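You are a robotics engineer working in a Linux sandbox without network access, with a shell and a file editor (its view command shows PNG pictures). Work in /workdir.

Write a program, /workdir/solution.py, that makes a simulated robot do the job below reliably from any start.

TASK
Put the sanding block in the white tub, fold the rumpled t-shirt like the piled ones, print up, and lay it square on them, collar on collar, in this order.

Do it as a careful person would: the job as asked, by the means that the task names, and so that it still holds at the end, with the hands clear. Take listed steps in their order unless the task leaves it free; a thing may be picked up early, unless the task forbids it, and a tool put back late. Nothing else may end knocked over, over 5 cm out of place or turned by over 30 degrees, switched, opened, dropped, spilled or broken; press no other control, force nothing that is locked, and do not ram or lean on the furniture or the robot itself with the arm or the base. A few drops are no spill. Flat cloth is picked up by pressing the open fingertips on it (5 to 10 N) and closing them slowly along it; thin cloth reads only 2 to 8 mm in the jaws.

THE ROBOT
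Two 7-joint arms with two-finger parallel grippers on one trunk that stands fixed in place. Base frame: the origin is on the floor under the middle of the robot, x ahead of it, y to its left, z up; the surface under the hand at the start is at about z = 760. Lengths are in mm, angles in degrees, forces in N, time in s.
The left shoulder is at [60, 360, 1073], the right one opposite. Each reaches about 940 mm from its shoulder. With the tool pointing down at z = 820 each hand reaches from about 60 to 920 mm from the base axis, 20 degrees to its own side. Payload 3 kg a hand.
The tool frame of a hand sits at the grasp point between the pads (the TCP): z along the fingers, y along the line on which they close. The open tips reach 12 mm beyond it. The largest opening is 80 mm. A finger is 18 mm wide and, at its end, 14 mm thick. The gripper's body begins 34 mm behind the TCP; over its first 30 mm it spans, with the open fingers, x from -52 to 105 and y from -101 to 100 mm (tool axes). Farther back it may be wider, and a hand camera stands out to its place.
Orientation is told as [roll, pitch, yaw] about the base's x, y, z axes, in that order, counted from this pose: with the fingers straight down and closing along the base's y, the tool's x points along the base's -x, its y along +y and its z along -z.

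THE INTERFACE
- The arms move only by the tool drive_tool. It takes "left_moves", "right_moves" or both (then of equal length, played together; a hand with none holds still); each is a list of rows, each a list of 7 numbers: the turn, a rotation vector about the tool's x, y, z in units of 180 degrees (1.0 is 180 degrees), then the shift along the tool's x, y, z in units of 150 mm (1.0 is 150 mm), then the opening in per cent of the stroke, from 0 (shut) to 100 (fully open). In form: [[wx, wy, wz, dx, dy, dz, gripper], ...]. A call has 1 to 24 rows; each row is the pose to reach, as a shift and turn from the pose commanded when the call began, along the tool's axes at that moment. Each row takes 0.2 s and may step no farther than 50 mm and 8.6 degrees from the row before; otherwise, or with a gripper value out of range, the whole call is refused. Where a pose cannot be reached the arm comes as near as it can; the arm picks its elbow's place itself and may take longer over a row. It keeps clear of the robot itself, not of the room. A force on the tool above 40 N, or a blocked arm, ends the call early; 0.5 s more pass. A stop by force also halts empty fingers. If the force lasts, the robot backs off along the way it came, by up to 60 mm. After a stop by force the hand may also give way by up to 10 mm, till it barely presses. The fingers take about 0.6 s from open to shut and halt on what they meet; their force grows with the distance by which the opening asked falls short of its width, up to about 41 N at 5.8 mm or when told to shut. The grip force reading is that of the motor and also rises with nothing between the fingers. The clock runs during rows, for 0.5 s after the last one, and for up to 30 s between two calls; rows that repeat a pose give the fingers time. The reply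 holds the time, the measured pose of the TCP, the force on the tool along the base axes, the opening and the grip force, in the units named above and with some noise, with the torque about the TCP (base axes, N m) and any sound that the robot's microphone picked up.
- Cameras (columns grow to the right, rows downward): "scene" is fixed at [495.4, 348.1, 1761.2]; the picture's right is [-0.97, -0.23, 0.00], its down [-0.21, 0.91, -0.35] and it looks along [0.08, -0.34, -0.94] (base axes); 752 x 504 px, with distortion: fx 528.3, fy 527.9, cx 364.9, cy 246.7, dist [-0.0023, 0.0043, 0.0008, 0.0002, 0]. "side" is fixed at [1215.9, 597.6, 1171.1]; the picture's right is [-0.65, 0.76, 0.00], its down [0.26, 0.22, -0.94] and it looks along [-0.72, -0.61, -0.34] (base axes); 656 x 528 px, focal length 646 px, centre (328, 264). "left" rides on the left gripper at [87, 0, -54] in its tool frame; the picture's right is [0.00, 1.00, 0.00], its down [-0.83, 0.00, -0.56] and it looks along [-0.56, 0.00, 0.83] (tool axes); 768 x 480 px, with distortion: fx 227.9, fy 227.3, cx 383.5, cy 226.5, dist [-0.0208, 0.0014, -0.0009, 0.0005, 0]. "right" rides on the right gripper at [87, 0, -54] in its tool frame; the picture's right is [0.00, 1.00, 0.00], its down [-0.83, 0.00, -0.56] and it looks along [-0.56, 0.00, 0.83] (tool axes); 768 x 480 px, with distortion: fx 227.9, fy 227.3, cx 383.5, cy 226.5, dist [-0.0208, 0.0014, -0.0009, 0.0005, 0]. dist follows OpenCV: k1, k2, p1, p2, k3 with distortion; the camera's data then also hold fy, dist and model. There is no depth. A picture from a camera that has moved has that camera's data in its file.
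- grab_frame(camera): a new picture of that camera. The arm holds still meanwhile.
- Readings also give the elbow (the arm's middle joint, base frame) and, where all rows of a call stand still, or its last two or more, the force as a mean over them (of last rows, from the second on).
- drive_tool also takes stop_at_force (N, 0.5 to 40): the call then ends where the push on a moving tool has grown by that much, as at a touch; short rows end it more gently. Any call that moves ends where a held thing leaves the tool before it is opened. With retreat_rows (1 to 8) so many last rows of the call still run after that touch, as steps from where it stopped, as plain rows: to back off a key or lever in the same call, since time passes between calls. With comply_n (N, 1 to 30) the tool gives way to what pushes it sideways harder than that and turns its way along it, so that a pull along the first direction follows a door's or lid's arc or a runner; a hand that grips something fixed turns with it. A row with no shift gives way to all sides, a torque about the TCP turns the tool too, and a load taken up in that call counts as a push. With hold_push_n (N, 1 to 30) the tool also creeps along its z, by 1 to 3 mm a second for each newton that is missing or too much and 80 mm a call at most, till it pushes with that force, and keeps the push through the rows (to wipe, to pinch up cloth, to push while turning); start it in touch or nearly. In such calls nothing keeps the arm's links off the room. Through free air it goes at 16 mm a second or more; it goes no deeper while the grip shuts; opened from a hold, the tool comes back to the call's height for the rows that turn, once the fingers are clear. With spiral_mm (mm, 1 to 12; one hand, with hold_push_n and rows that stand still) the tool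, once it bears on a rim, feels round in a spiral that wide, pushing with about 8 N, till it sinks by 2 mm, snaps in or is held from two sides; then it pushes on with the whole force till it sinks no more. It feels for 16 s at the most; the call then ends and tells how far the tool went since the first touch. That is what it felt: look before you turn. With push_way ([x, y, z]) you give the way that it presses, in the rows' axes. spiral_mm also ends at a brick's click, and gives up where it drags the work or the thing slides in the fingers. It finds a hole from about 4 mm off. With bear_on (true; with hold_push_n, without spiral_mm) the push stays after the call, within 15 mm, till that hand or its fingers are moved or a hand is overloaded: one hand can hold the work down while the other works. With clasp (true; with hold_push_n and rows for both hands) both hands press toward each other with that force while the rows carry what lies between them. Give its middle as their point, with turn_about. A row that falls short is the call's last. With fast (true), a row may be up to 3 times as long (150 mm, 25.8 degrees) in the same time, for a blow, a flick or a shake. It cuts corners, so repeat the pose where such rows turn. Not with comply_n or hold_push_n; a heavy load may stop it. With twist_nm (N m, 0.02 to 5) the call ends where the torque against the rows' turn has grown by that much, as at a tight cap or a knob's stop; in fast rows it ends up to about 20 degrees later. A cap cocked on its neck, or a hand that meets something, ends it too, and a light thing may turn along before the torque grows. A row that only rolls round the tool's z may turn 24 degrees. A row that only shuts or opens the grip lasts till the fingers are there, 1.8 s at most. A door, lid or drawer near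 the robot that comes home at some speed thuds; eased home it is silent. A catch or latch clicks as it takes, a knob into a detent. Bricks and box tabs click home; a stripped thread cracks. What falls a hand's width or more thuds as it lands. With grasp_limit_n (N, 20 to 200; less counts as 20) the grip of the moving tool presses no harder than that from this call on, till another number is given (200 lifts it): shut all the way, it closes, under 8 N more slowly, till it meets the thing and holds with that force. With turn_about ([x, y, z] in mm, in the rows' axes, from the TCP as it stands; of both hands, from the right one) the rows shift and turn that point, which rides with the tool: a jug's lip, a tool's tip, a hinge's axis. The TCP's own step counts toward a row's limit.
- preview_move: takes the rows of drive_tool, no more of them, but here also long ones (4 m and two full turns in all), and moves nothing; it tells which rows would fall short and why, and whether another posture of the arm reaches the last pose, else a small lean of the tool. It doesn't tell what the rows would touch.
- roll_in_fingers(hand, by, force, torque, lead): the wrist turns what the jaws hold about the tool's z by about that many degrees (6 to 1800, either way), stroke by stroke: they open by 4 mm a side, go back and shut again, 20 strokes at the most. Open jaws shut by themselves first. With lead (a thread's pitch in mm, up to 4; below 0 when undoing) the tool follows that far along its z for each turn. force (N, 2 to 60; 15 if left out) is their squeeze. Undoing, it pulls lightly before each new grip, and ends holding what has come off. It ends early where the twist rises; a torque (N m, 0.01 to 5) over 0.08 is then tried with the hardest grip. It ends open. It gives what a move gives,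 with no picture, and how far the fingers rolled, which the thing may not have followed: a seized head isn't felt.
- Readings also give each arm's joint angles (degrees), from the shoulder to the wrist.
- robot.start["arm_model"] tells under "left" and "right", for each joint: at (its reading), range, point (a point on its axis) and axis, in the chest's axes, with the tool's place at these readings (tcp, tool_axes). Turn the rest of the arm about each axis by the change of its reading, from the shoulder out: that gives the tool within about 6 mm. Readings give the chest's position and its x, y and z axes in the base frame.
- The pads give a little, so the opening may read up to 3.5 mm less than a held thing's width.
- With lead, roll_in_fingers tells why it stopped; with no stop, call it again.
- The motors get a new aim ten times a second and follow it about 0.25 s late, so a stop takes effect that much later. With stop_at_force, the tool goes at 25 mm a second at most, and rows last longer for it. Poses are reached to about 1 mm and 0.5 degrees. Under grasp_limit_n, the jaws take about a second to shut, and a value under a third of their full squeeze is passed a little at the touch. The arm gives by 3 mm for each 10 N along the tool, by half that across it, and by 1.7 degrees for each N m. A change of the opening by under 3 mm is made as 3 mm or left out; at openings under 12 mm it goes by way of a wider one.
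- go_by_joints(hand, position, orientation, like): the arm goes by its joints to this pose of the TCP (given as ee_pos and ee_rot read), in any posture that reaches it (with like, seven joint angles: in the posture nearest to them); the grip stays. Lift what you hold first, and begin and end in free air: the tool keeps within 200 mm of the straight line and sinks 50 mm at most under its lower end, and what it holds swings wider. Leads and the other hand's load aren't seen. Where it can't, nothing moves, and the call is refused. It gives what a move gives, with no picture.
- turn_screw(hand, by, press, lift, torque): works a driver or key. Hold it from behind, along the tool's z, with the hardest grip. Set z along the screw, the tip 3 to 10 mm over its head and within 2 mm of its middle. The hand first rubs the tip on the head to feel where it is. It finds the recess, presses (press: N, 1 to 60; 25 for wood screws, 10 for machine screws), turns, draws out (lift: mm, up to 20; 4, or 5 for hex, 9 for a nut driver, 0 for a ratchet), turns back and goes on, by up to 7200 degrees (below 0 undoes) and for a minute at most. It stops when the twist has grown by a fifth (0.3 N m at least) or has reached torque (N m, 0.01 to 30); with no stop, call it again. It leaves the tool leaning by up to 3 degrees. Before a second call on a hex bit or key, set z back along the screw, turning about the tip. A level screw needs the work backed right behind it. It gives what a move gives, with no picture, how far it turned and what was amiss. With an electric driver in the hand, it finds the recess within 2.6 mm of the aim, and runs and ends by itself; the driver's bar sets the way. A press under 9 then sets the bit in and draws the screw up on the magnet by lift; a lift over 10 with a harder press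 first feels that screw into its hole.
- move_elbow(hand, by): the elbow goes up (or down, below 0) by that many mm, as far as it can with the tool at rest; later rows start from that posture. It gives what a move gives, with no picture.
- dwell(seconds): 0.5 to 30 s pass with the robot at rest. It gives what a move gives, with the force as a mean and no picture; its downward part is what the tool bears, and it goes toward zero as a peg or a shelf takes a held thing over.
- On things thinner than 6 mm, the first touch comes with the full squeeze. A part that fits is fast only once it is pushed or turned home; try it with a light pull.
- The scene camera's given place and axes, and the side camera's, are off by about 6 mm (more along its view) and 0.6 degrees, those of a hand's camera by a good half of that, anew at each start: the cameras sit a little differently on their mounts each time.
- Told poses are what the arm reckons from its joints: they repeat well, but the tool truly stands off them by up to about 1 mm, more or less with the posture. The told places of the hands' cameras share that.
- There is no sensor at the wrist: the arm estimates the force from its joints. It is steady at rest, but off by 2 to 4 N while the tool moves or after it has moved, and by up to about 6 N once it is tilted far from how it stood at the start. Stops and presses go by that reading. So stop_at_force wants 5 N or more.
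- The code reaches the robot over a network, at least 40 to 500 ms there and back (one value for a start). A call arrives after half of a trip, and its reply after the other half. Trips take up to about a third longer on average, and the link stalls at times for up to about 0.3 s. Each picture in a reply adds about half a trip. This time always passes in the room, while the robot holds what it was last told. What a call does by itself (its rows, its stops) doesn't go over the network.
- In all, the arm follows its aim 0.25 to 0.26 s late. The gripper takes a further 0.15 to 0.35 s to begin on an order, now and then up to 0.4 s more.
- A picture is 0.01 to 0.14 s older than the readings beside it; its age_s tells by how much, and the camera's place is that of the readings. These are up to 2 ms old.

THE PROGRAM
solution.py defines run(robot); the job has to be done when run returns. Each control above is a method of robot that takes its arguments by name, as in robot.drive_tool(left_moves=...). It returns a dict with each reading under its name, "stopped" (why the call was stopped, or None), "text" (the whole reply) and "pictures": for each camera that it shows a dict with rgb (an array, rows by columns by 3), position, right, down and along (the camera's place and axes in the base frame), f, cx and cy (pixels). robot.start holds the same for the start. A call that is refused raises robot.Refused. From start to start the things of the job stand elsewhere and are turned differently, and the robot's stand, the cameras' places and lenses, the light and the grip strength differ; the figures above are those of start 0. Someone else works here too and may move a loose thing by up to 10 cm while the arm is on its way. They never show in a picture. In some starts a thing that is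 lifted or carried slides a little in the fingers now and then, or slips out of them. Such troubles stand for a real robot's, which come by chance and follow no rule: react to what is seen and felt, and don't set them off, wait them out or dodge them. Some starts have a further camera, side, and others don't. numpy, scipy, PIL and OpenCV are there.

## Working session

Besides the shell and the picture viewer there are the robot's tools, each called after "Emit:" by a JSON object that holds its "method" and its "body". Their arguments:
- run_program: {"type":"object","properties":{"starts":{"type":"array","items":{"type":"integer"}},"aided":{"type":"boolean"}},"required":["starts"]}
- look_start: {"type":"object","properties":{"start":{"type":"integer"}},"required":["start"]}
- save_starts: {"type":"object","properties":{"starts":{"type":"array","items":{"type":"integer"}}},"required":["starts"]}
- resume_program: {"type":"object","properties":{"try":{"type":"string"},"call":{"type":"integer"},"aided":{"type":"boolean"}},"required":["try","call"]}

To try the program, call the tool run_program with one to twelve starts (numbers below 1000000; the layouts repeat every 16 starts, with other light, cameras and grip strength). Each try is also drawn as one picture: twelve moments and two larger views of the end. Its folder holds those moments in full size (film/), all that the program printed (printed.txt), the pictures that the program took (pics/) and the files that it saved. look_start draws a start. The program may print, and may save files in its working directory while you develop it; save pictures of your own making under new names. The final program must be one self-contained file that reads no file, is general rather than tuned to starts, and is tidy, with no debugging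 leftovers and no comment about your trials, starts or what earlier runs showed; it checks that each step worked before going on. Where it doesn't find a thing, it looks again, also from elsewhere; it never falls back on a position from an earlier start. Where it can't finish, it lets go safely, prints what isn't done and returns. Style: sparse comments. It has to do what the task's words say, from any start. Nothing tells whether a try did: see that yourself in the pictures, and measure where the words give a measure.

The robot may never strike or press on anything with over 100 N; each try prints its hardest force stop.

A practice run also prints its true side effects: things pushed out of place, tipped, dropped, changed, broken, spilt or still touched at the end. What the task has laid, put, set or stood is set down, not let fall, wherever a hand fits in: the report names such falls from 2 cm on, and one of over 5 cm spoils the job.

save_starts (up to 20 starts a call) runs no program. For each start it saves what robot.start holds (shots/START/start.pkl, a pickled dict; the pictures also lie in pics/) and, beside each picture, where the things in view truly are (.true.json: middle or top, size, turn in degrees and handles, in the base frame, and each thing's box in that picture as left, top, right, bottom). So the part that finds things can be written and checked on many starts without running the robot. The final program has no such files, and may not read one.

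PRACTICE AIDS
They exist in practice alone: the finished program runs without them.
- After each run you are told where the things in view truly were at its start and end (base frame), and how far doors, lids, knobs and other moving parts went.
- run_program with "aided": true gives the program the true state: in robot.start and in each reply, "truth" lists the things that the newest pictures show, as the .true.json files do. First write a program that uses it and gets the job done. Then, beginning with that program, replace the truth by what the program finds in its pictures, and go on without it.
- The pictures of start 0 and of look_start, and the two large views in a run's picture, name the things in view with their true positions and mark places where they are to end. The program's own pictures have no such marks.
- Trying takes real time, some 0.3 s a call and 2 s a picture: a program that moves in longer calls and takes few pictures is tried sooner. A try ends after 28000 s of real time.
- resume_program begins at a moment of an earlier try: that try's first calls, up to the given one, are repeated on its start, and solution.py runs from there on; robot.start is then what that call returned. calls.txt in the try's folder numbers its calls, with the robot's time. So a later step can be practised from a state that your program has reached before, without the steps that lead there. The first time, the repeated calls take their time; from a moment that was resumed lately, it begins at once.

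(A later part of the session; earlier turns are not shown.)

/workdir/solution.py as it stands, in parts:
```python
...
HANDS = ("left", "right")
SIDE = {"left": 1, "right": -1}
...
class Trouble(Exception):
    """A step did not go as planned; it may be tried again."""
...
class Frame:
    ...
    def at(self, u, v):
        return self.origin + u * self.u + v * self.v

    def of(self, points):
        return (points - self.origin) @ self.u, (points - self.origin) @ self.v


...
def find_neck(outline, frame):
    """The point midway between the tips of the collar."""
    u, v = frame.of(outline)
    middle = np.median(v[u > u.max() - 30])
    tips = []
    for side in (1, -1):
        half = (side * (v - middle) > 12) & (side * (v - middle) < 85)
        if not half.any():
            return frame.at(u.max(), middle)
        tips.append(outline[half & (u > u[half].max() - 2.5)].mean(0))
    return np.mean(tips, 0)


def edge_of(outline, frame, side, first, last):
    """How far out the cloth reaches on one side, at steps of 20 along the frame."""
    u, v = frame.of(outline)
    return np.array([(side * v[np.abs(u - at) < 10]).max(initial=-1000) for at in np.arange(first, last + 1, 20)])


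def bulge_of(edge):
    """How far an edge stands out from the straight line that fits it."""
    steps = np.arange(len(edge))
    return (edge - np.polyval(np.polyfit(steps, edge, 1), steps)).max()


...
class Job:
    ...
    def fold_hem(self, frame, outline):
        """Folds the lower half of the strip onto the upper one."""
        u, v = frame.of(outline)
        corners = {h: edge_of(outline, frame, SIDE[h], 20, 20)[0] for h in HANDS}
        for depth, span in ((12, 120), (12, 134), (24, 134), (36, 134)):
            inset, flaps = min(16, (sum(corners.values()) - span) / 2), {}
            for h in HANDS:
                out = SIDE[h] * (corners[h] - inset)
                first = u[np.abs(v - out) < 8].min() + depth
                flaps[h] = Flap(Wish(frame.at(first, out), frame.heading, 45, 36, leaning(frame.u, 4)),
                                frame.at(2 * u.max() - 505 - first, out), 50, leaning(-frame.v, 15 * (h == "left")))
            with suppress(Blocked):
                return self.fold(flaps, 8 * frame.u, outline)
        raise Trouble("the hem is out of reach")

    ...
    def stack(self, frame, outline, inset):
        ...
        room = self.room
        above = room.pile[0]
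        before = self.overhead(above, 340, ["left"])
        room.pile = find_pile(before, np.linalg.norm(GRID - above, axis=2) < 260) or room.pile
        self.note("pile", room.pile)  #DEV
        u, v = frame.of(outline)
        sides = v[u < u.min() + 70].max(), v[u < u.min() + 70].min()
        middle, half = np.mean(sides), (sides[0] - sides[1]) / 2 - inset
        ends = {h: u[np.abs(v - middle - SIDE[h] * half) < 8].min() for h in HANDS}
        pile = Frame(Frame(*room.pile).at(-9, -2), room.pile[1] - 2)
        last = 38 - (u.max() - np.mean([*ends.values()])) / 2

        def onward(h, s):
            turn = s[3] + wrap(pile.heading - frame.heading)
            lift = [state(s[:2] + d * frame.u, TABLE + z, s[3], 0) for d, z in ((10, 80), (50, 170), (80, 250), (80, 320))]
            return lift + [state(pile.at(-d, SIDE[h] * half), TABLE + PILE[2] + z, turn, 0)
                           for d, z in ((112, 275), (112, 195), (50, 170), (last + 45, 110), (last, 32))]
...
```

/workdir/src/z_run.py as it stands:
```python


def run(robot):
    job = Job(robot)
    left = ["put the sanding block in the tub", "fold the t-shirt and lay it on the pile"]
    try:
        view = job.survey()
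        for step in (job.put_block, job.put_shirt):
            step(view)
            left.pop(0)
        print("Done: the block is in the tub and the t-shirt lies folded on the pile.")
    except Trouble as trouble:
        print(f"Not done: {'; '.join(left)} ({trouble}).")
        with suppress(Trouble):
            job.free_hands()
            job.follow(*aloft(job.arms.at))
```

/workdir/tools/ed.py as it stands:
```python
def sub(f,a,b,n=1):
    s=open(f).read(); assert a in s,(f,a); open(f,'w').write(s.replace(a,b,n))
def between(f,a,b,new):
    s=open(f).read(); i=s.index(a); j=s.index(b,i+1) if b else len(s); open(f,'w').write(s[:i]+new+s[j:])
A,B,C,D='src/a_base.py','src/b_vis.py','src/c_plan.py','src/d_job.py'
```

```bash
cd /workdir && python3 - <<'E'
exec(open('tools/ed.py').read())
sub(B,'def bulge_of(edge):','''def end_of(outline, frame, line):
    """Where the cloth begins along the frame, on one line across it."""
    u, v = frame.of(outline)
    if np.abs(v - line).min() >= 8:
        raise Trouble("the end of the shirt is not where it should be")
    return u[np.abs(v - line) < 8].min()


def bulge_of(edge):''')
sub(D,'''        u, v = frame.of(outline)
        corners = {h: edge_of(outline, frame, SIDE[h], 20, 20)[0] for h in HANDS}''','''        top = frame.of(outline)[0].max()
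        corners = {h: edge_of(outline, frame, SIDE[h], 20, 20)[0] for h in HANDS}''')
sub(D,'first = u[np.abs(v - out) < 8].min() + depth','first = end_of(outline, frame, out) + depth')
sub(D,'frame.at(2 * u.max() - 505 - first, out)','frame.at(2 * top - 505 - first, out)')
sub(D,'ends = {h: u[np.abs(v - middle - SIDE[h] * half) < 8].min() for h in HANDS}','ends = {h: end_of(outline, frame, middle + SIDE[h] * half) for h in HANDS}')
sub('src/z_run.py','''    except Trouble as trouble:
''','''    except Exception as trouble:  # whatever went wrong, the hands are freed
''')
sub('src/z_run.py','with suppress(Trouble):','with suppress(Trouble, robot.Refused):')
E
python3 tools/final.py && cp solution.py keep/final_064.py && diff keep/final_062.py solution.py; grep -n "#" solution.py | cut -c1-170; grep -n "open(\|pickle\|truth\|log(" solution.py
```

```text
undefined: set()
1455 lines; longest 141 ; DEV left: []
513a514,521
> def end_of(outline, frame, line):
>     """Where the cloth begins along the frame, on one line across it."""
>     u, v = frame.of(outline)
>     if np.abs(v - line).min() >= 8:
>         raise Trouble("the end of the shirt is not where it should be")
>     return u[np.abs(v - line) < 8].min()
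> 
> 
849c857
<     elif v > crease + 16 and not flaps:
---
>     elif not flaps and (v > crease + 16 or bulge_of(edge[10:19]) > 10):
1318c1326
<         u, v = frame.of(outline)
---
>         top = frame.of(outline)[0].max()
1324c1332
<                 first = u[np.abs(v - out) < 8].min() + depth
---
>                 first = end_of(outline, frame, out) + depth
1326c1334
<                                 frame.at(2 * u.max() - 505 - first, out), 50, leaning(-frame.v, 15 * (h == "left")))
---
>                                 frame.at(2 * top - 505 - first, out), 50, leaning(-frame.v, 15 * (h == "left")))
1375c1383
<         ends = {h: u[np.abs(v - middle - SIDE[h] * half) < 8].min() for h in HANDS}
---
>         ends = {h: end_of(outline, frame, middle + SIDE[h] * half) for h in HANDS}
1442c1450
<     except Trouble as trouble:
---
>     except Exception as trouble:  # whatever went wrong, the hands are freed
1444c1452
<         with suppress(Trouble):
---
>         with suppress(Trouble, robot.Refused):
21:TIP = TABLE + 12  # height of the TCP when the fingertips touch the table
23:HIGH = TABLE + 330  # from here up a hand may swing freely
29:ROUNDS = 24  # moves allowed for spreading the shirt out
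207:# Seeing. Pictures are mapped onto horizontal planes, in a grid whose rows run along x.
583:# The arms' joints, followed the way the robot moves them, to foresee where elbows and forearms go.
661:# Planning. The robot keeps clear only of its own arms, so every path is checked here.
663:GRIPPER = (((-33, 33), (-102, 102), (-130, -34)),  # body
664:           ((-53, 108), (-30, 30), (-100, -42)),  # camera and plug
665:           ((-55, 55), (-55, 55), (-300, -130)))  # wrist
667:TWISTS = {"left": (-192, 104), "right": (-170, 104)}  # near its wrist's limit the right elbow would swing to the wall
769:        yield np.zeros(2), 0, ((self.back - 12, 2000), (-2000, self.right + 510), (0, TABLE + 255))  # drying box
770:        yield np.zeros(2), 0, ((self.back - 48, 2000), (self.right + 140, self.right + 275), (0, TABLE + 200))  # its handle
879:    # Moving about
1026:    # The sanding block
1140:    # Laying the shirt out
1288:    # Folding
1372:    # Stacking
1450:    except Exception as trouble:  # whatever went wrong, the hands are freed
279:        red, yellow = np.log(rgb[..., 0] / rgb[..., 1]), np.log(rgb[..., 1] / rgb[..., 2])
469:    light = np.log(view.plane(TABLE + 5)[2] + 0.05)
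```

Emit:
{"method": "run_program", "body": {"starts": [238,241,242,243,245,246,247,248,250,251,252,260]}}

```text
start 238: the program ran to its end; ended at 320 s after 158 calls; force stops 0; side effects: none; picture: runs/064_start238/film.png
truly, at the start (base frame, mm): sanding block middle [706.0, -256.0, 774.0], turned 170.0 degrees; shirt tub top [845.0, 298.0, 764.0], turned -88.0 degrees; yellow t-shirt middle [565.0, -24.0, 792.0], its own corners (two of the hem, then the upper outer ends) [[491.0, -54.0, 761.0], [557.0, -23.0, 761.0], [643.0, -102.0, 761.0], [489.0, 31.0, 761.0]], the middle of its top edge [651.0, -19.0, 765.0], 21% lying open; folded yellow t-shirt middle [568.0, 312.0, 800.0], turned -90.0 degrees; folded yellow t-shirt middle [567.0, 303.0, 779.0], turned -92.0 degrees; shirt pile board middle [566.0, 307.0, 764.0], turned -91.0 degrees; white tub middle [845.0, 298.0, 800.0], turned -88.0 degrees; drying box door middle [951.0, -176.0, 887.0], turned to 0.0 degrees (shut 0.0, open 110.0); drying box knob middle [944.0, -354.0, 840.0], turned to -35.0 degrees (shut -35.0, open 35.0); drying box plug middle [870.0, -548.0, 920.0], turned 180.0 degrees
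truly, at the end (base frame, mm): sanding block middle [874.0, 301.0, 778.0], turned -178.0 degrees; shirt tub top [845.0, 298.0, 764.0], turned -88.0 degrees; yellow t-shirt middle [551.0, 313.0, 822.0], its own corners (two of the hem, then the upper outer ends) [[648.0, 384.0, 815.0], [609.0, 270.0, 817.0], [601.0, 278.0, 823.0], [563.0, 317.0, 815.0]], the middle of its top edge [678.0, 319.0, 812.0], 31% lying open; folded yellow t-shirt middle [568.0, 312.0, 800.0], turned -90.0 degrees; folded yellow t-shirt middle [567.0, 303.0, 779.0], turned -92.0 degrees; shirt pile board middle [566.0, 307.0, 764.0], turned -91.0 degrees; white tub middle [845.0, 298.0, 800.0], turned -88.0 degrees
truly, parts that move: drying box door turns from 0 (shut) to 110 (open) degrees: 0 at the start, 0 to 0 on the way, 0 at the end; drying box knob turns from -35 (shut) to 35 (open) degrees: -35 at the start, -35 to -35 on the way, -35 at the end; press plate slides from 0 (shut) to 14 (open) mm: -0 at the start, -0 to -0 on the way, -0 at the end; press screw turns from 0 (shut) to 1620 (open) degrees: 0 at the start, 0 to 0 on the way, 0 at the end; drying box fan turns from 0 (shut) to 360 (open) degrees: 0 at the start, 0 to 0 on the way, 0 at the end
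Done: the block is in the tub and the t-shirt lies folded on the pile.

start 241: the program ran to its end; ended at 361 s after 157 calls; force stops 1, the hardest at 40 N; side effects: none; picture: runs/064_start241/film.png
truly, at the start (base frame, mm): sanding block middle [600.0, -246.0, 774.0], turned 151.0 degrees; shirt tub top [741.0, 289.0, 764.0], turned -89.0 degrees; yellow t-shirt middle [514.0, -12.0, 792.0], its own corners (two of the hem, then the upper outer ends) [[436.0, -5.0, 761.0], [508.0, -8.0, 761.0], [548.0, -118.0, 761.0], [472.0, 72.0, 761.0]], the middle of its top edge [594.0, -47.0, 765.0], 21% lying open; drying box door middle [851.0, -176.0, 887.0], turned to 0.0 degrees (shut 0.0, open 110.0); drying box knob middle [844.0, -354.0, 840.0], turned to -35.0 degrees (shut -35.0, open 35.0); folded yellow t-shirt middle [466.0, 380.0, 800.0], turned -90.0 degrees; folded yellow t-shirt middle [465.0, 371.0, 779.0], turned -92.0 degrees; drying box plug middle [770.0, -548.0, 920.0], turned 180.0 degrees; shirt pile board middle [465.0, 375.0, 764.0], turned -91.0 degrees; white tub middle [741.0, 289.0, 800.0], turned -89.0 degrees; drying box cord middle [821.0, -490.0, 791.0]
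truly, at the end (base frame, mm): sanding block middle [757.0, 282.0, 778.0], turned 1.0 degrees; shirt tub top [741.0, 289.0, 764.0], turned -89.0 degrees; yellow t-shirt middle [449.0, 375.0, 822.0], its own corners (two of the hem, then the upper outer ends) [[555.0, 440.0, 822.0], [538.0, 333.0, 817.0], [485.0, 337.0, 825.0], [490.0, 415.0, 820.0]], the middle of its top edge [569.0, 371.0, 812.0], 29% lying open; folded yellow t-shirt middle [466.0, 380.0, 800.0], turned -90.0 degrees; folded yellow t-shirt middle [465.0, 371.0, 779.0], turned -92.0 degrees; shirt pile board middle [465.0, 375.0, 764.0], turned -91.0 degrees; white tub middle [741.0, 289.0, 800.0], turned -89.0 degrees
truly, parts that move: drying box door turns from 0 (shut) to 110 (open) degrees: 0 at the start, 0 to 0 on the way, 0 at the end; drying box knob turns from -35 (shut) to 35 (open) degrees: -35 at the start, -35 to -35 on the way, -35 at the end; press screw turns from 0 (shut) to 1620 (open) degrees: 0 at the start, 0 to 0 on the way, 0 at the end; press ram slides from 0 (shut) to 36 (open) mm: 0 at the start, 0 to 0 on the way, 0 at the end; press plate slides from 0 (shut) to 14 (open) mm: -0 at the start, -0 to -0 on the way, -0 at the end; kitchen scale tare button slides from 0 (shut) to 2 (open) mm: -0 at the start, -0 to -0 on the way, -0 at the end
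Done: the block is in the tub and the t-shirt lies folded on the pile.

start 242: the program ran to its end; ended at 329 s after 156 calls; force stops 0; side effects: none; picture: runs/064_start242/film.png
truly, at the start (base frame, mm): sanding block middle [482.0, -246.0, 774.0], turned -100.0 degrees; shirt tub top [663.0, 292.0, 764.0], turned -92.0 degrees; yellow t-shirt middle [377.0, 70.0, 792.0], its own corners (two of the hem, then the upper outer ends) [[298.0, 68.0, 761.0], [371.0, 74.0, 761.0], [423.0, -30.0, 761.0], [325.0, 149.0, 761.0]], the middle of its top edge [460.0, 45.0, 765.0], 21% lying open; drying box door middle [751.0, -176.0, 887.0], turned to 0.0 degrees (shut 0.0, open 110.0); drying box knob middle [744.0, -354.0, 840.0], turned to -35.0 degrees (shut -35.0, open 35.0); white tub middle [663.0, 292.0, 800.0], turned -92.0 degrees; folded yellow t-shirt middle [369.0, 390.0, 800.0], turned -89.0 degrees; drying box plug middle [670.0, -548.0, 920.0], turned 180.0 degrees; folded yellow t-shirt middle [369.0, 382.0, 779.0], turned -92.0 degrees; shirt pile board middle [368.0, 385.0, 764.0], turned -91.0 degrees; drying box cord middle [721.0, -490.0, 791.0]; drying box fan middle [1011.0, -165.0, 895.0], turned to 0.0 degrees (shut 0.0, open 360.0); paint cup middle [670.0, 500.0, 790.0], turned -90.0 degrees; press screw middle [970.0, 219.0, 963.0], turned to 0.0 degrees (shut 0.0, open 1620.0); press ram middle [970.0, 200.0, 861.0], slid to 0.0 (shut 0.0, open 36.0); bead jar lid middle [820.0, 510.0, 847.0], turned -90.0 degrees
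truly, at the end (base frame, mm): sanding block middle [700.0, 297.0, 778.0], turned -3.0 degrees; shirt tub top [663.0, 292.0, 764.0], turned -92.0 degrees; yellow t-shirt middle [356.0, 390.0, 822.0], its own corners (two of the hem, then the upper outer ends) [[440.0, 448.0, 815.0], [419.0, 324.0, 815.0], [393.0, 336.0, 823.0], [412.0, 443.0, 821.0]], the middle of its top edge [489.0, 395.0, 809.0], 31% lying open; folded yellow t-shirt middle [369.0, 390.0, 800.0], turned -89.0 degrees; folded yellow t-shirt middle [369.0, 382.0, 779.0], turned -92.0 degrees; shirt pile board middle [368.0, 385.0, 764.0], turned -91.0 degrees; drying box plug middle [670.0, -548.0, 920.0], turned 180.0 degrees; white tub middle [663.0, 292.0, 800.0], turned -92.0 degrees
truly, parts that move: drying box door turns from 0 (shut) to 110 (open) degrees: 0 at the start, 0 to 0 on the way, 0 at the end; drying box knob turns from -35 (shut) to 35 (open) degrees: -35 at the start, -35 to -35 on the way, -35 at the end; drying box fan turns from 0 (shut) to 360 (open) degrees: 0 at the start, 0 to 0 on the way, 0 at the end; press screw turns from 0 (shut) to 1620 (open) degrees: 0 at the start, 0 to 0 on the way, 0 at the end; press ram slides from 0 (shut) to 36 (open) mm: 0 at the start, 0 to 0 on the way, 0 at the end; kitchen scale tare button slides from 0 (shut) to 2 (open) mm: -0 at the start, -0 to -0 on the way, -0 at the end; press plate slides from 0 (shut) to 14 (open) mm: -0 at the start, -0 to -0 on the way, -0 at the end
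Done: the block is in the tub and the t-shirt lies folded on the pile.

start 243: the program ran to its end; ended at 314 s after 152 calls; force stops 0; side effects: none; picture: runs/064_start243/film.png
truly, at the start (base frame, mm): sanding block middle [608.0, -287.0, 774.0], turned -28.0 degrees; shirt tub top [745.0, 255.0, 764.0], turned -90.0 degrees; yellow t-shirt middle [471.0, 6.0, 792.0], its own corners (two of the hem, then the upper outer ends) [[398.0, -26.0, 761.0], [463.0, 7.0, 761.0], [551.0, -70.0, 761.0], [392.0, 59.0, 761.0]], the middle of its top edge [557.0, 14.0, 765.0], 20% lying open; folded yellow t-shirt middle [467.0, 303.0, 800.0], turned -87.0 degrees; folded yellow t-shirt middle [467.0, 296.0, 779.0], turned -90.0 degrees; white tub middle [745.0, 255.0, 800.0], turned -90.0 degrees; shirt pile board middle [466.0, 298.0, 764.0], turned -88.0 degrees; drying box door middle [851.0, -226.0, 887.0], turned to 0.0 degrees (shut 0.0, open 110.0); drying box knob middle [844.0, -404.0, 840.0], turned to -35.0 degrees (shut -35.0, open 35.0); drying box plug middle [770.0, -598.0, 920.0], turned 180.0 degrees; paint cup middle [770.0, 450.0, 790.0], turned -90.0 degrees
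truly, at the end (base frame, mm): sanding block middle [772.0, 255.0, 778.0], turned 1.0 degrees; shirt tub top [745.0, 255.0, 764.0], turned -90.0 degrees; yellow t-shirt middle [454.0, 301.0, 822.0], its own corners (two of the hem, then the upper outer ends) [[550.0, 359.0, 815.0], [532.0, 263.0, 816.0], [476.0, 244.0, 824.0], [458.0, 314.0, 820.0]], the middle of its top edge [578.0, 315.0, 812.0], 30% lying open; folded yellow t-shirt middle [467.0, 303.0, 800.0], turned -87.0 degrees; folded yellow t-shirt middle [467.0, 296.0, 779.0], turned -90.0 degrees; shirt pile board middle [466.0, 298.0, 764.0], turned -88.0 degrees; white tub middle [745.0, 255.0, 800.0], turned -90.0 degrees
truly, parts that move: drying box door turns from 0 (shut) to 110 (open) degrees: 0 at the start, 0 to 0 on the way, 0 at the end; drying box knob turns from -35 (shut) to 35 (open) degrees: -35 at the start, -35 to -35 on the way, -35 at the end; press plate slides from 0 (shut) to 14 (open) mm: -0 at the start, -0 to -0 on the way, -0 at the end; press screw turns from 0 (shut) to 1620 (open) degrees: 0 at the start, 0 to 0 on the way, 0 at the end
Done: the block is in the tub and the t-shirt lies folded on the pile.

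start 245: the program ran to its end; ended at 328 s after 154 calls; force stops 0; side effects: none; picture: runs/064_start245/film.png
truly, at the start (base frame, mm): sanding block middle [478.0, -350.0, 774.0], turned -111.0 degrees; shirt tub top [650.0, 198.0, 764.0], turned -88.0 degrees; yellow t-shirt middle [345.0, -44.0, 792.0], its own corners (two of the hem, then the upper outer ends) [[274.0, -79.0, 761.0], [337.0, -43.0, 761.0], [429.0, -116.0, 761.0], [265.0, 5.0, 761.0]], the middle of its top edge [431.0, -32.0, 765.0], 20% lying open; drying box door middle [751.0, -276.0, 887.0], turned to 0.0 degrees (shut 0.0, open 110.0); white tub middle [650.0, 198.0, 800.0], turned -88.0 degrees; drying box knob middle [744.0, -454.0, 840.0], turned to -35.0 degrees (shut -35.0, open 35.0); bead jar lid middle [820.0, 410.0, 847.0], turned -90.0 degrees; paint cup middle [670.0, 400.0, 790.0], turned -90.0 degrees; press screw middle [970.0, 119.0, 963.0], turned to 0.0 degrees (shut 0.0, open 1620.0); drying box plug middle [670.0, -648.0, 920.0], turned 180.0 degrees; bead jar middle [820.0, 410.0, 805.0], turned -90.0 degrees; folded yellow t-shirt middle [369.0, 226.0, 800.0], turned -87.0 degrees; press ram middle [970.0, 100.0, 861.0], slid to 0.0 (shut 0.0, open 36.0); kitchen scale tare button middle [909.0, 325.0, 779.0], slid to -0.0 (shut 0.0, open 2.0); folded yellow t-shirt middle [370.0, 219.0, 779.0], turned -90.0 degrees; press plate middle [970.0, 100.0, 829.0], slid to -0.0 (shut 0.0, open 14.0)
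truly, at the end (base frame, mm): sanding block middle [680.0, 202.0, 778.0], turned -178.0 degrees; shirt tub top [650.0, 198.0, 764.0], turned -88.0 degrees; yellow t-shirt middle [363.0, 223.0, 822.0], its own corners (two of the hem, then the upper outer ends) [[430.0, 279.0, 815.0], [438.0, 143.0, 813.0], [385.0, 141.0, 823.0], [384.0, 290.0, 824.0]], the middle of its top edge [489.0, 215.0, 807.0], 31% lying open; folded yellow t-shirt middle [369.0, 226.0, 800.0], turned -87.0 degrees; folded yellow t-shirt middle [370.0, 219.0, 779.0], turned -90.0 degrees; shirt pile board middle [368.0, 221.0, 764.0], turned -88.0 degrees; white tub middle [650.0, 198.0, 800.0], turned -88.0 degrees
truly, parts that move: drying box door turns from 0 (shut) to 110 (open) degrees: 0 at the start, 0 to 0 on the way, 0 at the end; drying box knob turns from -35 (shut) to 35 (open) degrees: -35 at the start, -35 to -35 on the way, -35 at the end; press screw turns from 0 (shut) to 1620 (open) degrees: 0 at the start, 0 to 0 on the way, 0 at the end; press ram slides from 0 (shut) to 36 (open) mm: 0 at the start, 0 to 0 on the way, 0 at the end; kitchen scale tare button slides from 0 (shut) to 2 (open) mm: -0 at the start, -0 to -0 on the way, -0 at the end; press plate slides from 0 (shut) to 14 (open) mm: -0 at the start, -0 to -0 on the way, -0 at the end
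Done: the block is in the tub and the t-shirt lies folded on the pile.

start 246: the program ran to its end; ended at 319 s after 160 calls; force stops 0; side effects: none; picture: runs/064_start246/film.png
truly, at the start (base frame, mm): sanding block middle [525.0, -351.0, 774.0], turned 147.0 degrees; shirt tub top [660.0, 198.0, 764.0], turned -87.0 degrees; yellow t-shirt middle [342.0, -136.0, 792.0], its own corners (two of the hem, then the upper outer ends) [[263.0, -139.0, 761.0], [335.0, -132.0, 761.0], [390.0, -235.0, 761.0], [289.0, -58.0, 761.0]], the middle of its top edge [425.0, -160.0, 765.0], 21% lying open; drying box door middle [751.0, -276.0, 887.0], turned to 0.0 degrees (shut 0.0, open 110.0); folded yellow t-shirt middle [369.0, 170.0, 800.0], turned -87.0 degrees; drying box knob middle [744.0, -454.0, 840.0], turned to -35.0 degrees (shut -35.0, open 35.0); folded yellow t-shirt middle [370.0, 163.0, 779.0], turned -90.0 degrees; white tub middle [660.0, 198.0, 800.0], turned -87.0 degrees; drying box plug middle [670.0, -648.0, 920.0], turned -180.0 degrees; shirt pile board middle [368.0, 165.0, 764.0], turned -88.0 degrees; drying box cord middle [722.0, -590.0, 791.0]
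truly, at the end (base frame, mm): sanding block middle [689.0, 202.0, 778.0], turned -177.0 degrees; shirt tub top [660.0, 198.0, 764.0], turned -87.0 degrees; yellow t-shirt middle [360.0, 166.0, 822.0], its own corners (two of the hem, then the upper outer ends) [[443.0, 209.0, 815.0], [454.0, 135.0, 816.0], [394.0, 96.0, 820.0], [407.0, 208.0, 821.0]], the middle of its top edge [480.0, 168.0, 812.0], 28% lying open; folded yellow t-shirt middle [369.0, 170.0, 800.0], turned -87.0 degrees; folded yellow t-shirt middle [370.0, 163.0, 779.0], turned -90.0 degrees; shirt pile board middle [368.0, 165.0, 764.0], turned -88.0 degrees; white tub middle [660.0, 198.0, 800.0], turned -87.0 degrees; drying box door middle [751.0, -276.0, 887.0], turned to 0.0 degrees (shut 0.0, open 110.0)
truly, parts that move: drying box door turns from 0 (shut) to 110 (open) degrees: 0 at the start, 0 to 0 on the way, 0 at the end; drying box knob turns from -35 (shut) to 35 (open) degrees: -35 at the start, -35 to -35 on the way, -35 at the end; press ram slides from 0 (shut) to 36 (open) mm: 0 at the start, 0 to 0 on the way, 0 at the end; press plate slides from 0 (shut) to 14 (open) mm: -0 at the start, -0 to -0 on the way, -0 at the end; press screw turns from 0 (shut) to 1620 (open) degrees: 0 at the start, 0 to 0 on the way, 0 at the end
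Done: the block is in the tub and the t-shirt lies folded on the pile.

start 247: the program ran to its end; ended at 281 s after 148 calls; force stops 0; side effects: none; picture: runs/064_start247/film.png
truly, at the start (base frame, mm): sanding block middle [592.0, -284.0, 774.0], turned 146.0 degrees; shirt tub top [745.0, 305.0, 764.0], turned -90.0 degrees; yellow t-shirt middle [475.0, 36.0, 792.0], its own corners (two of the hem, then the upper outer ends) [[397.0, 23.0, 761.0], [468.0, 39.0, 761.0], [535.0, -56.0, 761.0], [412.0, 107.0, 761.0]], the middle of its top edge [561.0, 24.0, 765.0], 20% lying open; drying box door middle [851.0, -176.0, 887.0], turned to 0.0 degrees (shut 0.0, open 110.0); drying box knob middle [844.0, -354.0, 840.0], turned to -35.0 degrees (shut -35.0, open 35.0); drying box plug middle [770.0, -548.0, 920.0], turned 180.0 degrees; white tub middle [745.0, 305.0, 800.0], turned -90.0 degrees; folded yellow t-shirt middle [469.0, 358.0, 800.0], turned -89.0 degrees; drying box cord middle [821.0, -490.0, 791.0]; folded yellow t-shirt middle [468.0, 350.0, 779.0], turned -91.0 degrees; shirt pile board middle [468.0, 353.0, 764.0], turned -90.0 degrees
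truly, at the end (base frame, mm): sanding block middle [752.0, 305.0, 778.0], turned 1.0 degrees; shirt tub top [745.0, 305.0, 764.0], turned -90.0 degrees; yellow t-shirt middle [463.0, 360.0, 823.0], its own corners (two of the hem, then the upper outer ends) [[543.0, 415.0, 815.0], [516.0, 298.0, 812.0], [494.0, 271.0, 814.0], [522.0, 453.0, 819.0]], the middle of its top edge [591.0, 347.0, 796.0], 31% lying open; folded yellow t-shirt middle [469.0, 358.0, 800.0], turned -89.0 degrees; folded yellow t-shirt middle [468.0, 350.0, 779.0], turned -91.0 degrees; shirt pile board middle [468.0, 353.0, 764.0], turned -90.0 degrees; white tub middle [745.0, 305.0, 800.0], turned -90.0 degrees
truly, parts that move: drying box door turns from 0 (shut) to 110 (open) degrees: 0 at the start, 0 to 0 on the way, 0 at the end; drying box knob turns from -35 (shut) to 35 (open) degrees: -35 at the start, -35 to -35 on the way, -35 at the end; press screw turns from 0 (shut) to 1620 (open) degrees: 0 at the start, 0 to 0 on the way, 0 at the end; press ram slides from 0 (shut) to 36 (open) mm: 0 at the start, 0 to 0 on the way, 0 at the end; press plate slides from 0 (shut) to 14 (open) mm: -0 at the start, -0 to -0 on the way, -0 at the end; kitchen scale tare button slides from 0 (shut) to 2 (open) mm: -0 at the start, -0 to -0 on the way, -0 at the end; drying box fan turns from 0 (shut) to 360 (open) degrees: 0 at the start, 0 to 0 on the way, 0 at the end
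Done: the block is in the tub and the t-shirt lies folded on the pile.

start 248: the program ran to its end; ended at 305 s after 143 calls; force stops 0; side effects: none; picture: runs/064_start248/film.png
truly, at the start (base frame, mm): sanding block middle [476.0, -308.0, 774.0], turned -125.0 degrees; shirt tub top [654.0, 299.0, 764.0], turned -90.0 degrees; yellow t-shirt middle [415.0, 12.0, 792.0], its own corners (two of the hem, then the upper outer ends) [[345.0, -25.0, 761.0], [407.0, 12.0, 761.0], [501.0, -58.0, 761.0], [333.0, 59.0, 761.0]], the middle of its top edge [500.0, 26.0, 765.0], 20% lying open; drying box door middle [751.0, -176.0, 887.0], turned to 0.0 degrees (shut 0.0, open 110.0); drying box knob middle [744.0, -354.0, 840.0], turned to -35.0 degrees (shut -35.0, open 35.0); drying box plug middle [670.0, -548.0, 920.0], turned 180.0 degrees; white tub middle [654.0, 299.0, 800.0], turned -90.0 degrees; press screw middle [970.0, 219.0, 963.0], turned to 0.0 degrees (shut 0.0, open 1620.0); drying box cord middle [721.0, -490.0, 791.0]; bead jar lid middle [820.0, 510.0, 847.0], turned -90.0 degrees; press ram middle [970.0, 200.0, 861.0], slid to 0.0 (shut 0.0, open 36.0); paint cup middle [670.0, 500.0, 790.0], turned -90.0 degrees; folded yellow t-shirt middle [361.0, 336.0, 800.0], turned -89.0 degrees; press plate middle [970.0, 200.0, 829.0], slid to -0.0 (shut 0.0, open 14.0)
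truly, at the end (base frame, mm): sanding block middle [691.0, 308.0, 778.0], turned 2.0 degrees; shirt tub top [654.0, 299.0, 764.0], turned -90.0 degrees; yellow t-shirt middle [362.0, 341.0, 823.0], its own corners (two of the hem, then the upper outer ends) [[451.0, 399.0, 816.0], [441.0, 300.0, 816.0], [400.0, 307.0, 826.0], [392.0, 413.0, 823.0]], the middle of its top edge [482.0, 328.0, 805.0], 29% lying open; folded yellow t-shirt middle [361.0, 336.0, 800.0], turned -89.0 degrees; folded yellow t-shirt middle [361.0, 328.0, 779.0], turned -92.0 degrees; shirt pile board middle [360.0, 331.0, 764.0], turned -90.0 degrees; drying box plug middle [670.0, -548.0, 920.0], turned 180.0 degrees; white tub middle [654.0, 299.0, 800.0], turned -90.0 degrees
truly, parts that move: drying box door turns from 0 (shut) to 110 (open) degrees: 0 at the start, 0 to 0 on the way, 0 at the end; drying box knob turns from -35 (shut) to 35 (open) degrees: -35 at the start, -35 to -35 on the way, -35 at the end; press screw turns from 0 (shut) to 1620 (open) degrees: 0 at the start, 0 to 0 on the way, 0 at the end; press ram slides from 0 (shut) to 36 (open) mm: 0 at the start, 0 to 0 on the way, 0 at the end; press plate slides from 0 (shut) to 14 (open) mm: -0 at the start, -0 to -0 on the way, -0 at the end; kitchen scale tare button slides from 0 (shut) to 2 (open) mm: -0 at the start, -0 to -0 on the way, -0 at the end
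Done: the block is in the tub and the t-shirt lies folded on the pile.

start 250: the program ran to its end; ended at 274 s after 142 calls; force stops 0; side effects: none; picture: runs/064_start250/film.png
truly, at the start (base frame, mm): sanding block middle [478.0, -173.0, 774.0], turned -7.0 degrees; shirt tub top [647.0, 288.0, 764.0], turned -90.0 degrees; yellow t-shirt middle [367.0, -4.0, 792.0], its own corners (two of the hem, then the upper outer ends) [[290.0, 17.0, 761.0], [362.0, 2.0, 761.0], [382.0, -114.0, 761.0], [340.0, 86.0, 761.0]], the middle of its top edge [439.0, -52.0, 765.0], 21% lying open; drying box door middle [751.0, -176.0, 887.0], turned to 0.0 degrees (shut 0.0, open 110.0); drying box knob middle [744.0, -354.0, 840.0], turned to -35.0 degrees (shut -35.0, open 35.0); folded yellow t-shirt middle [373.0, 357.0, 800.0], turned -90.0 degrees; drying box plug middle [670.0, -548.0, 920.0], turned 180.0 degrees; white tub middle [647.0, 288.0, 800.0], turned -90.0 degrees; folded yellow t-shirt middle [372.0, 348.0, 779.0], turned -92.0 degrees; shirt pile board middle [372.0, 352.0, 764.0], turned -91.0 degrees; drying box cord middle [721.0, -490.0, 791.0]; paint cup middle [670.0, 500.0, 790.0], turned -90.0 degrees
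truly, at the end (base frame, mm): sanding block middle [678.0, 294.0, 778.0], turned 1.0 degrees; shirt tub top [647.0, 288.0, 764.0], turned -90.0 degrees; yellow t-shirt middle [369.0, 360.0, 822.0], its own corners (two of the hem, then the upper outer ends) [[461.0, 415.0, 816.0], [435.0, 317.0, 817.0], [383.0, 299.0, 826.0], [410.0, 430.0, 823.0]], the middle of its top edge [493.0, 349.0, 803.0], 30% lying open; folded yellow t-shirt middle [374.0, 357.0, 800.0], turned -90.0 degrees; folded yellow t-shirt middle [372.0, 348.0, 779.0], turned -92.0 degrees; shirt pile board middle [372.0, 352.0, 764.0], turned -91.0 degrees; white tub middle [647.0, 288.0, 800.0], turned -90.0 degrees
truly, parts that move: drying box door turns from 0 (shut) to 110 (open) degrees: 0 at the start, 0 to 0 on the way, 0 at the end; drying box knob turns from -35 (shut) to 35 (open) degrees: -35 at the start, -35 to -35 on the way, -35 at the end; kitchen scale tare button slides from 0 (shut) to 2 (open) mm: -0 at the start, -0 to -0 on the way, -0 at the end; press ram slides from 0 (shut) to 36 (open) mm: 0 at the start, 0 to 0 on the way, 0 at the end; press plate slides from 0 (shut) to 14 (open) mm: -0 at the start, -0 to -0 on the way, -0 at the end; press screw turns from 0 (shut) to 1620 (open) degrees: 0 at the start, 0 to 0 on the way, 0 at the end; drying box fan turns from 0 (shut) to 360 (open) degrees: 0 at the start, 0 to 0 on the way, 0 at the end
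Done: the block is in the tub and the t-shirt lies folded on the pile.

start 251: the program ran to its end; ended at 306 s after 154 calls; force stops 0; side effects: none; picture: runs/064_start251/film.png
truly, at the start (base frame, mm): sanding block middle [571.0, -339.0, 774.0], turned -101.0 degrees; shirt tub top [745.0, 205.0, 764.0], turned -90.0 degrees; yellow t-shirt middle [420.0, -117.0, 792.0], its own corners (two of the hem, then the upper outer ends) [[340.0, -117.0, 761.0], [413.0, -113.0, 761.0], [463.0, -218.0, 761.0], [369.0, -37.0, 761.0]], the middle of its top edge [502.0, -144.0, 765.0], 20% lying open; folded yellow t-shirt middle [464.0, 281.0, 800.0], turned -91.0 degrees; drying box door middle [851.0, -276.0, 887.0], turned to 0.0 degrees (shut 0.0, open 110.0); folded yellow t-shirt middle [463.0, 271.0, 779.0], turned -93.0 degrees; shirt pile board middle [462.0, 276.0, 764.0], turned -92.0 degrees; white tub middle [745.0, 205.0, 800.0], turned -90.0 degrees; drying box knob middle [844.0, -454.0, 840.0], turned to -35.0 degrees (shut -35.0, open 35.0); drying box plug middle [770.0, -648.0, 920.0], turned 180.0 degrees
truly, at the end (base frame, mm): sanding block middle [771.0, 206.0, 778.0], turned 180.0 degrees; shirt tub top [745.0, 205.0, 764.0], turned -90.0 degrees; yellow t-shirt middle [459.0, 275.0, 822.0], its own corners (two of the hem, then the upper outer ends) [[554.0, 345.0, 815.0], [517.0, 234.0, 818.0], [477.0, 209.0, 830.0], [508.0, 349.0, 825.0]], the middle of its top edge [583.0, 261.0, 803.0], 31% lying open; folded yellow t-shirt middle [464.0, 281.0, 800.0], turned -91.0 degrees; folded yellow t-shirt middle [463.0, 271.0, 779.0], turned -93.0 degrees; shirt pile board middle [462.0, 276.0, 764.0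], turned -92.0 degrees; white tub middle [745.0, 205.0, 800.0], turned -90.0 degrees
truly, parts that move: drying box door turns from 0 (shut) to 110 (open) degrees: 0 at the start, 0 to 0 on the way, 0 at the end; drying box knob turns from -35 (shut) to 35 (open) degrees: -35 at the start, -35 to -35 on the way, -35 at the end; press screw turns from 0 (shut) to 1620 (open) degrees: 0 at the start, 0 to 0 on the way, 0 at the end; kitchen scale tare button slides from 0 (shut) to 2 (open) mm: -0 at the start, -0 to -0 on the way, -0 at the end; press ram slides from 0 (shut) to 36 (open) mm: 0 at the start, 0 to 0 on the way, 0 at the end; press plate slides from 0 (shut) to 14 (open) mm: -0 at the start, -0 to -0 on the way, -0 at the end; drying box fan turns from 0 (shut) to 360 (open) degrees: 0 at the start, 0 to 0 on the way, 0 at the end
Done: the block is in the tub and the t-shirt lies folded on the pile.

start 252: the program ran to its end; ended at 1668 s after 787 calls; force stops 1, the hardest at 40 N; side effects: none; picture: runs/064_start252/film.png
truly, at the start (base frame, mm): sanding block middle [651.0, -205.0, 774.0], turned -5.0 degrees; shirt tub top [853.0, 301.0, 764.0], turned -91.0 degrees; yellow t-shirt middle [544.0, 43.0, 792.0], its own corners (two of the hem, then the upper outer ends) [[465.0, 36.0, 761.0], [537.0, 47.0, 761.0], [597.0, -53.0, 761.0], [486.0, 118.0, 761.0]], the middle of its top edge [628.0, 24.0, 765.0], 20% lying open; folded yellow t-shirt middle [563.0, 344.0, 800.0], turned -88.0 degrees; folded yellow t-shirt middle [562.0, 337.0, 779.0], turned -90.0 degrees; shirt pile board middle [562.0, 339.0, 764.0], turned -89.0 degrees; white tub middle [853.0, 301.0, 800.0], turned -91.0 degrees
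truly, at the end (base frame, mm): sanding block middle [883.0, 309.0, 778.0], turned -4.0 degrees; shirt tub top [853.0, 301.0, 764.0], turned -91.0 degrees; yellow t-shirt middle [549.0, 356.0, 821.0], its own corners (two of the hem, then the upper outer ends) [[640.0, 440.0, 813.0], [613.0, 281.0, 817.0], [591.0, 292.0, 820.0], [590.0, 436.0, 824.0]], the middle of its top edge [678.0, 369.0, 812.0], 31% lying open; folded yellow t-shirt middle [563.0, 344.0, 800.0], turned -88.0 degrees; folded yellow t-shirt middle [562.0, 337.0, 779.0], turned -90.0 degrees; shirt pile board middle [562.0, 339.0, 764.0], turned -89.0 degrees; white tub middle [853.0, 301.0, 800.0], turned -91.0 degrees
truly, parts that move: drying box door turns from 0 (shut) to 110 (open) degrees: 0 at the start, 0 to 0 on the way, 0 at the end; drying box knob turns from -35 (shut) to 35 (open) degrees: -35 at the start, -35 to -35 on the way, -35 at the end; press screw turns from 0 (shut) to 1620 (open) degrees: 0 at the start, 0 to 0 on the way, 0 at the end; kitchen scale tare button slides from 0 (shut) to 2 (open) mm: -0 at the start, -0 to -0 on the way, -0 at the end; press ram slides from 0 (shut) to 36 (open) mm: 0 at the start, 0 to 0 on the way, 0 at the end; press plate slides from 0 (shut) to 14 (open) mm: -0 at the start, -0 to -0 on the way, -0 at the end; drying box fan turns from 0 (shut) to 360 (open) degrees: 0 at the start, 0 to 0 on the way, 0 at the end
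stacking: the shirt does not lie square on the pile
shirt: the shirt could not be spread out
Done: the block is in the tub and the t-shirt lies folded on the pile.

start 260: the program ran to its end; ended at 298 s after 153 calls; force stops 0; side effects: none; picture: runs/064_start260/film.png
truly, at the start (base frame, mm): sanding block middle [609.0, -259.0, 774.0], turned -31.0 degrees; shirt tub top [795.0, 255.0, 764.0], turned -90.0 degrees; yellow t-shirt middle [488.0, 35.0, 792.0], its own corners (two of the hem, then the upper outer ends) [[412.0, 14.0, 761.0], [481.0, 37.0, 761.0], [557.0, -52.0, 761.0], [418.0, 98.0, 761.0]], the middle of its top edge [574.0, 30.0, 765.0], 21% lying open; folded yellow t-shirt middle [515.0, 327.0, 800.0], turned -85.0 degrees; folded yellow t-shirt middle [517.0, 321.0, 779.0], turned -88.0 degrees; shirt pile board middle [514.0, 322.0, 764.0], turned -86.0 degrees; drying box door middle [901.0, -226.0, 887.0], turned to 0.0 degrees (shut 0.0, open 110.0); drying box knob middle [894.0, -404.0, 840.0], turned to -35.0 degrees (shut -35.0, open 35.0)
truly, at the end (base frame, mm): sanding block middle [818.0, 251.0, 778.0], turned 1.0 degrees; shirt tub top [795.0, 255.0, 764.0], turned -90.0 degrees; yellow t-shirt middle [505.0, 327.0, 822.0], its own corners (two of the hem, then the upper outer ends) [[587.0, 412.0, 814.0], [565.0, 265.0, 816.0], [523.0, 288.0, 822.0], [527.0, 377.0, 815.0]], the middle of its top edge [636.0, 335.0, 805.0], 32% lying open; folded yellow t-shirt middle [514.0, 327.0, 800.0], turned -85.0 degrees; folded yellow t-shirt middle [517.0, 321.0, 779.0], turned -88.0 degrees; shirt pile board middle [514.0, 322.0, 764.0], turned -86.0 degrees; white tub middle [795.0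, 255.0, 800.0], turned -90.0 degrees
truly, parts that move: drying box door turns from 0 (shut) to 110 (open) degrees: 0 at the start, 0 to 0 on the way, 0 at the end; drying box knob turns from -35 (shut) to 35 (open) degrees: -35 at the start, -35 to -35 on the way, -35 at the end; press screw turns from 0 (shut) to 1620 (open) degrees: 0 at the start, 0 to 0 on the way, 0 at the end; kitchen scale tare button slides from 0 (shut) to 2 (open) mm: -0 at the start, -0 to -0 on the way, -0 at the end; press ram slides from 0 (shut) to 36 (open) mm: 0 at the start, 0 to 0 on the way, 0 at the end; press plate slides from 0 (shut) to 14 (open) mm: -0 at the start, -0 to -0 on the way, -0 at the end; drying box fan turns from 0 (shut) to 360 (open) degrees: 0 at the start, 0 to 0 on the way, 0 at the end
Done: the block is in the tub and the t-shirt lies folded on the pile.
```

```bash
cd /workdir && python3 tools/stats.py 064 && python3 tools/fin.py 064
```

```text
238 found pile [-12,-1,0] | shift 3 turn 1.1 width 194 ends 111 -128 out L 10 R 4 bulge [2,2] print ['[-22,8,6]', '[-22,4,6]']
241 found pile [-3,-8,-1] | shift -13 turn -0.6 width 192 ends 115 -116 out L -10 R 20 bulge [1,4] print ['[-10,-2,0]', '[-8,-4,0]']
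242 found pile [-4,-2,0] | shift -3 turn -0.8 width 190 ends 118 -120 out L -1 R 10 bulge [2,6] print ['[-24,8,3]', '[-22,2,0]']
243 found pile [-7,-1,-1] | shift -1 turn -1.5 width 189 ends 119 -121 out L 1 R 6 bulge [1,2] print ['[-18,8,3]', '[-18,8,3]']
245 found pile [-4,-2,-2] | shift -5 turn -3.0 width 195 ends 117 -112 out L 2 R 15 bulge [5,6] print ['[-26,-2,-3]', '[-26,-4,-3]']
246 found pile [-7,-4,0] | shift -6 turn 0.4 width 186 ends 109 -116 out L -4 R 9 bulge [3,4] print ['[-16,-2,-3]', '[-18,-4,0]']
247 found pile [-6,-2,-2] | shift -2 turn -3.0 width 192 ends 118 -119 out L 3 R 8 bulge [4,3] print ['[-34,4,-3]', '[-32,4,-6]']
248 found pile [2,4,-2] | shift 4 turn -2.4 width 189 ends 128 -99 out L 7 R 1 bulge [1,1] print ['[-28,2,0]', '[-28,-2,0]']
250 found pile [-2,3,-1] | shift -0 turn -4.0 width 190 ends 121 -111 out L 4 R 8 bulge [3,1] print ['[-28,8,-3]', '[-26,4,-6]']
251 found pile [-6,-2,1] | shift -6 turn -3.5 width 191 ends 117 -116 out L -1 R 12 bulge [2,3] print ['[-30,-10,-3]', '[-30,-12,-3]']
252 found pile [-7,3,0] | shift 10 turn 1.5 width 203 ends 109 -119 out L 21 R -0 bulge [2,3] print ['[-22,18,3]', '[-24,14,3]']
260 found pile [-7,-2,0] | shift -0 turn 0.4 width 198 ends 125 -121 out L 5 R 6 bulge [1,2] print ['[-28,2,0]', '[-28,4,0]']
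[-5.3, -1.1, -0.8, -1.6, -1.3, 192.5, 117.1, -116.5, 3.1, 8.2] [3.3, 3.2, 0.9, 5.7, 1.8, 4.4, 5.6, 6.7, 7.5, 5.5]
```

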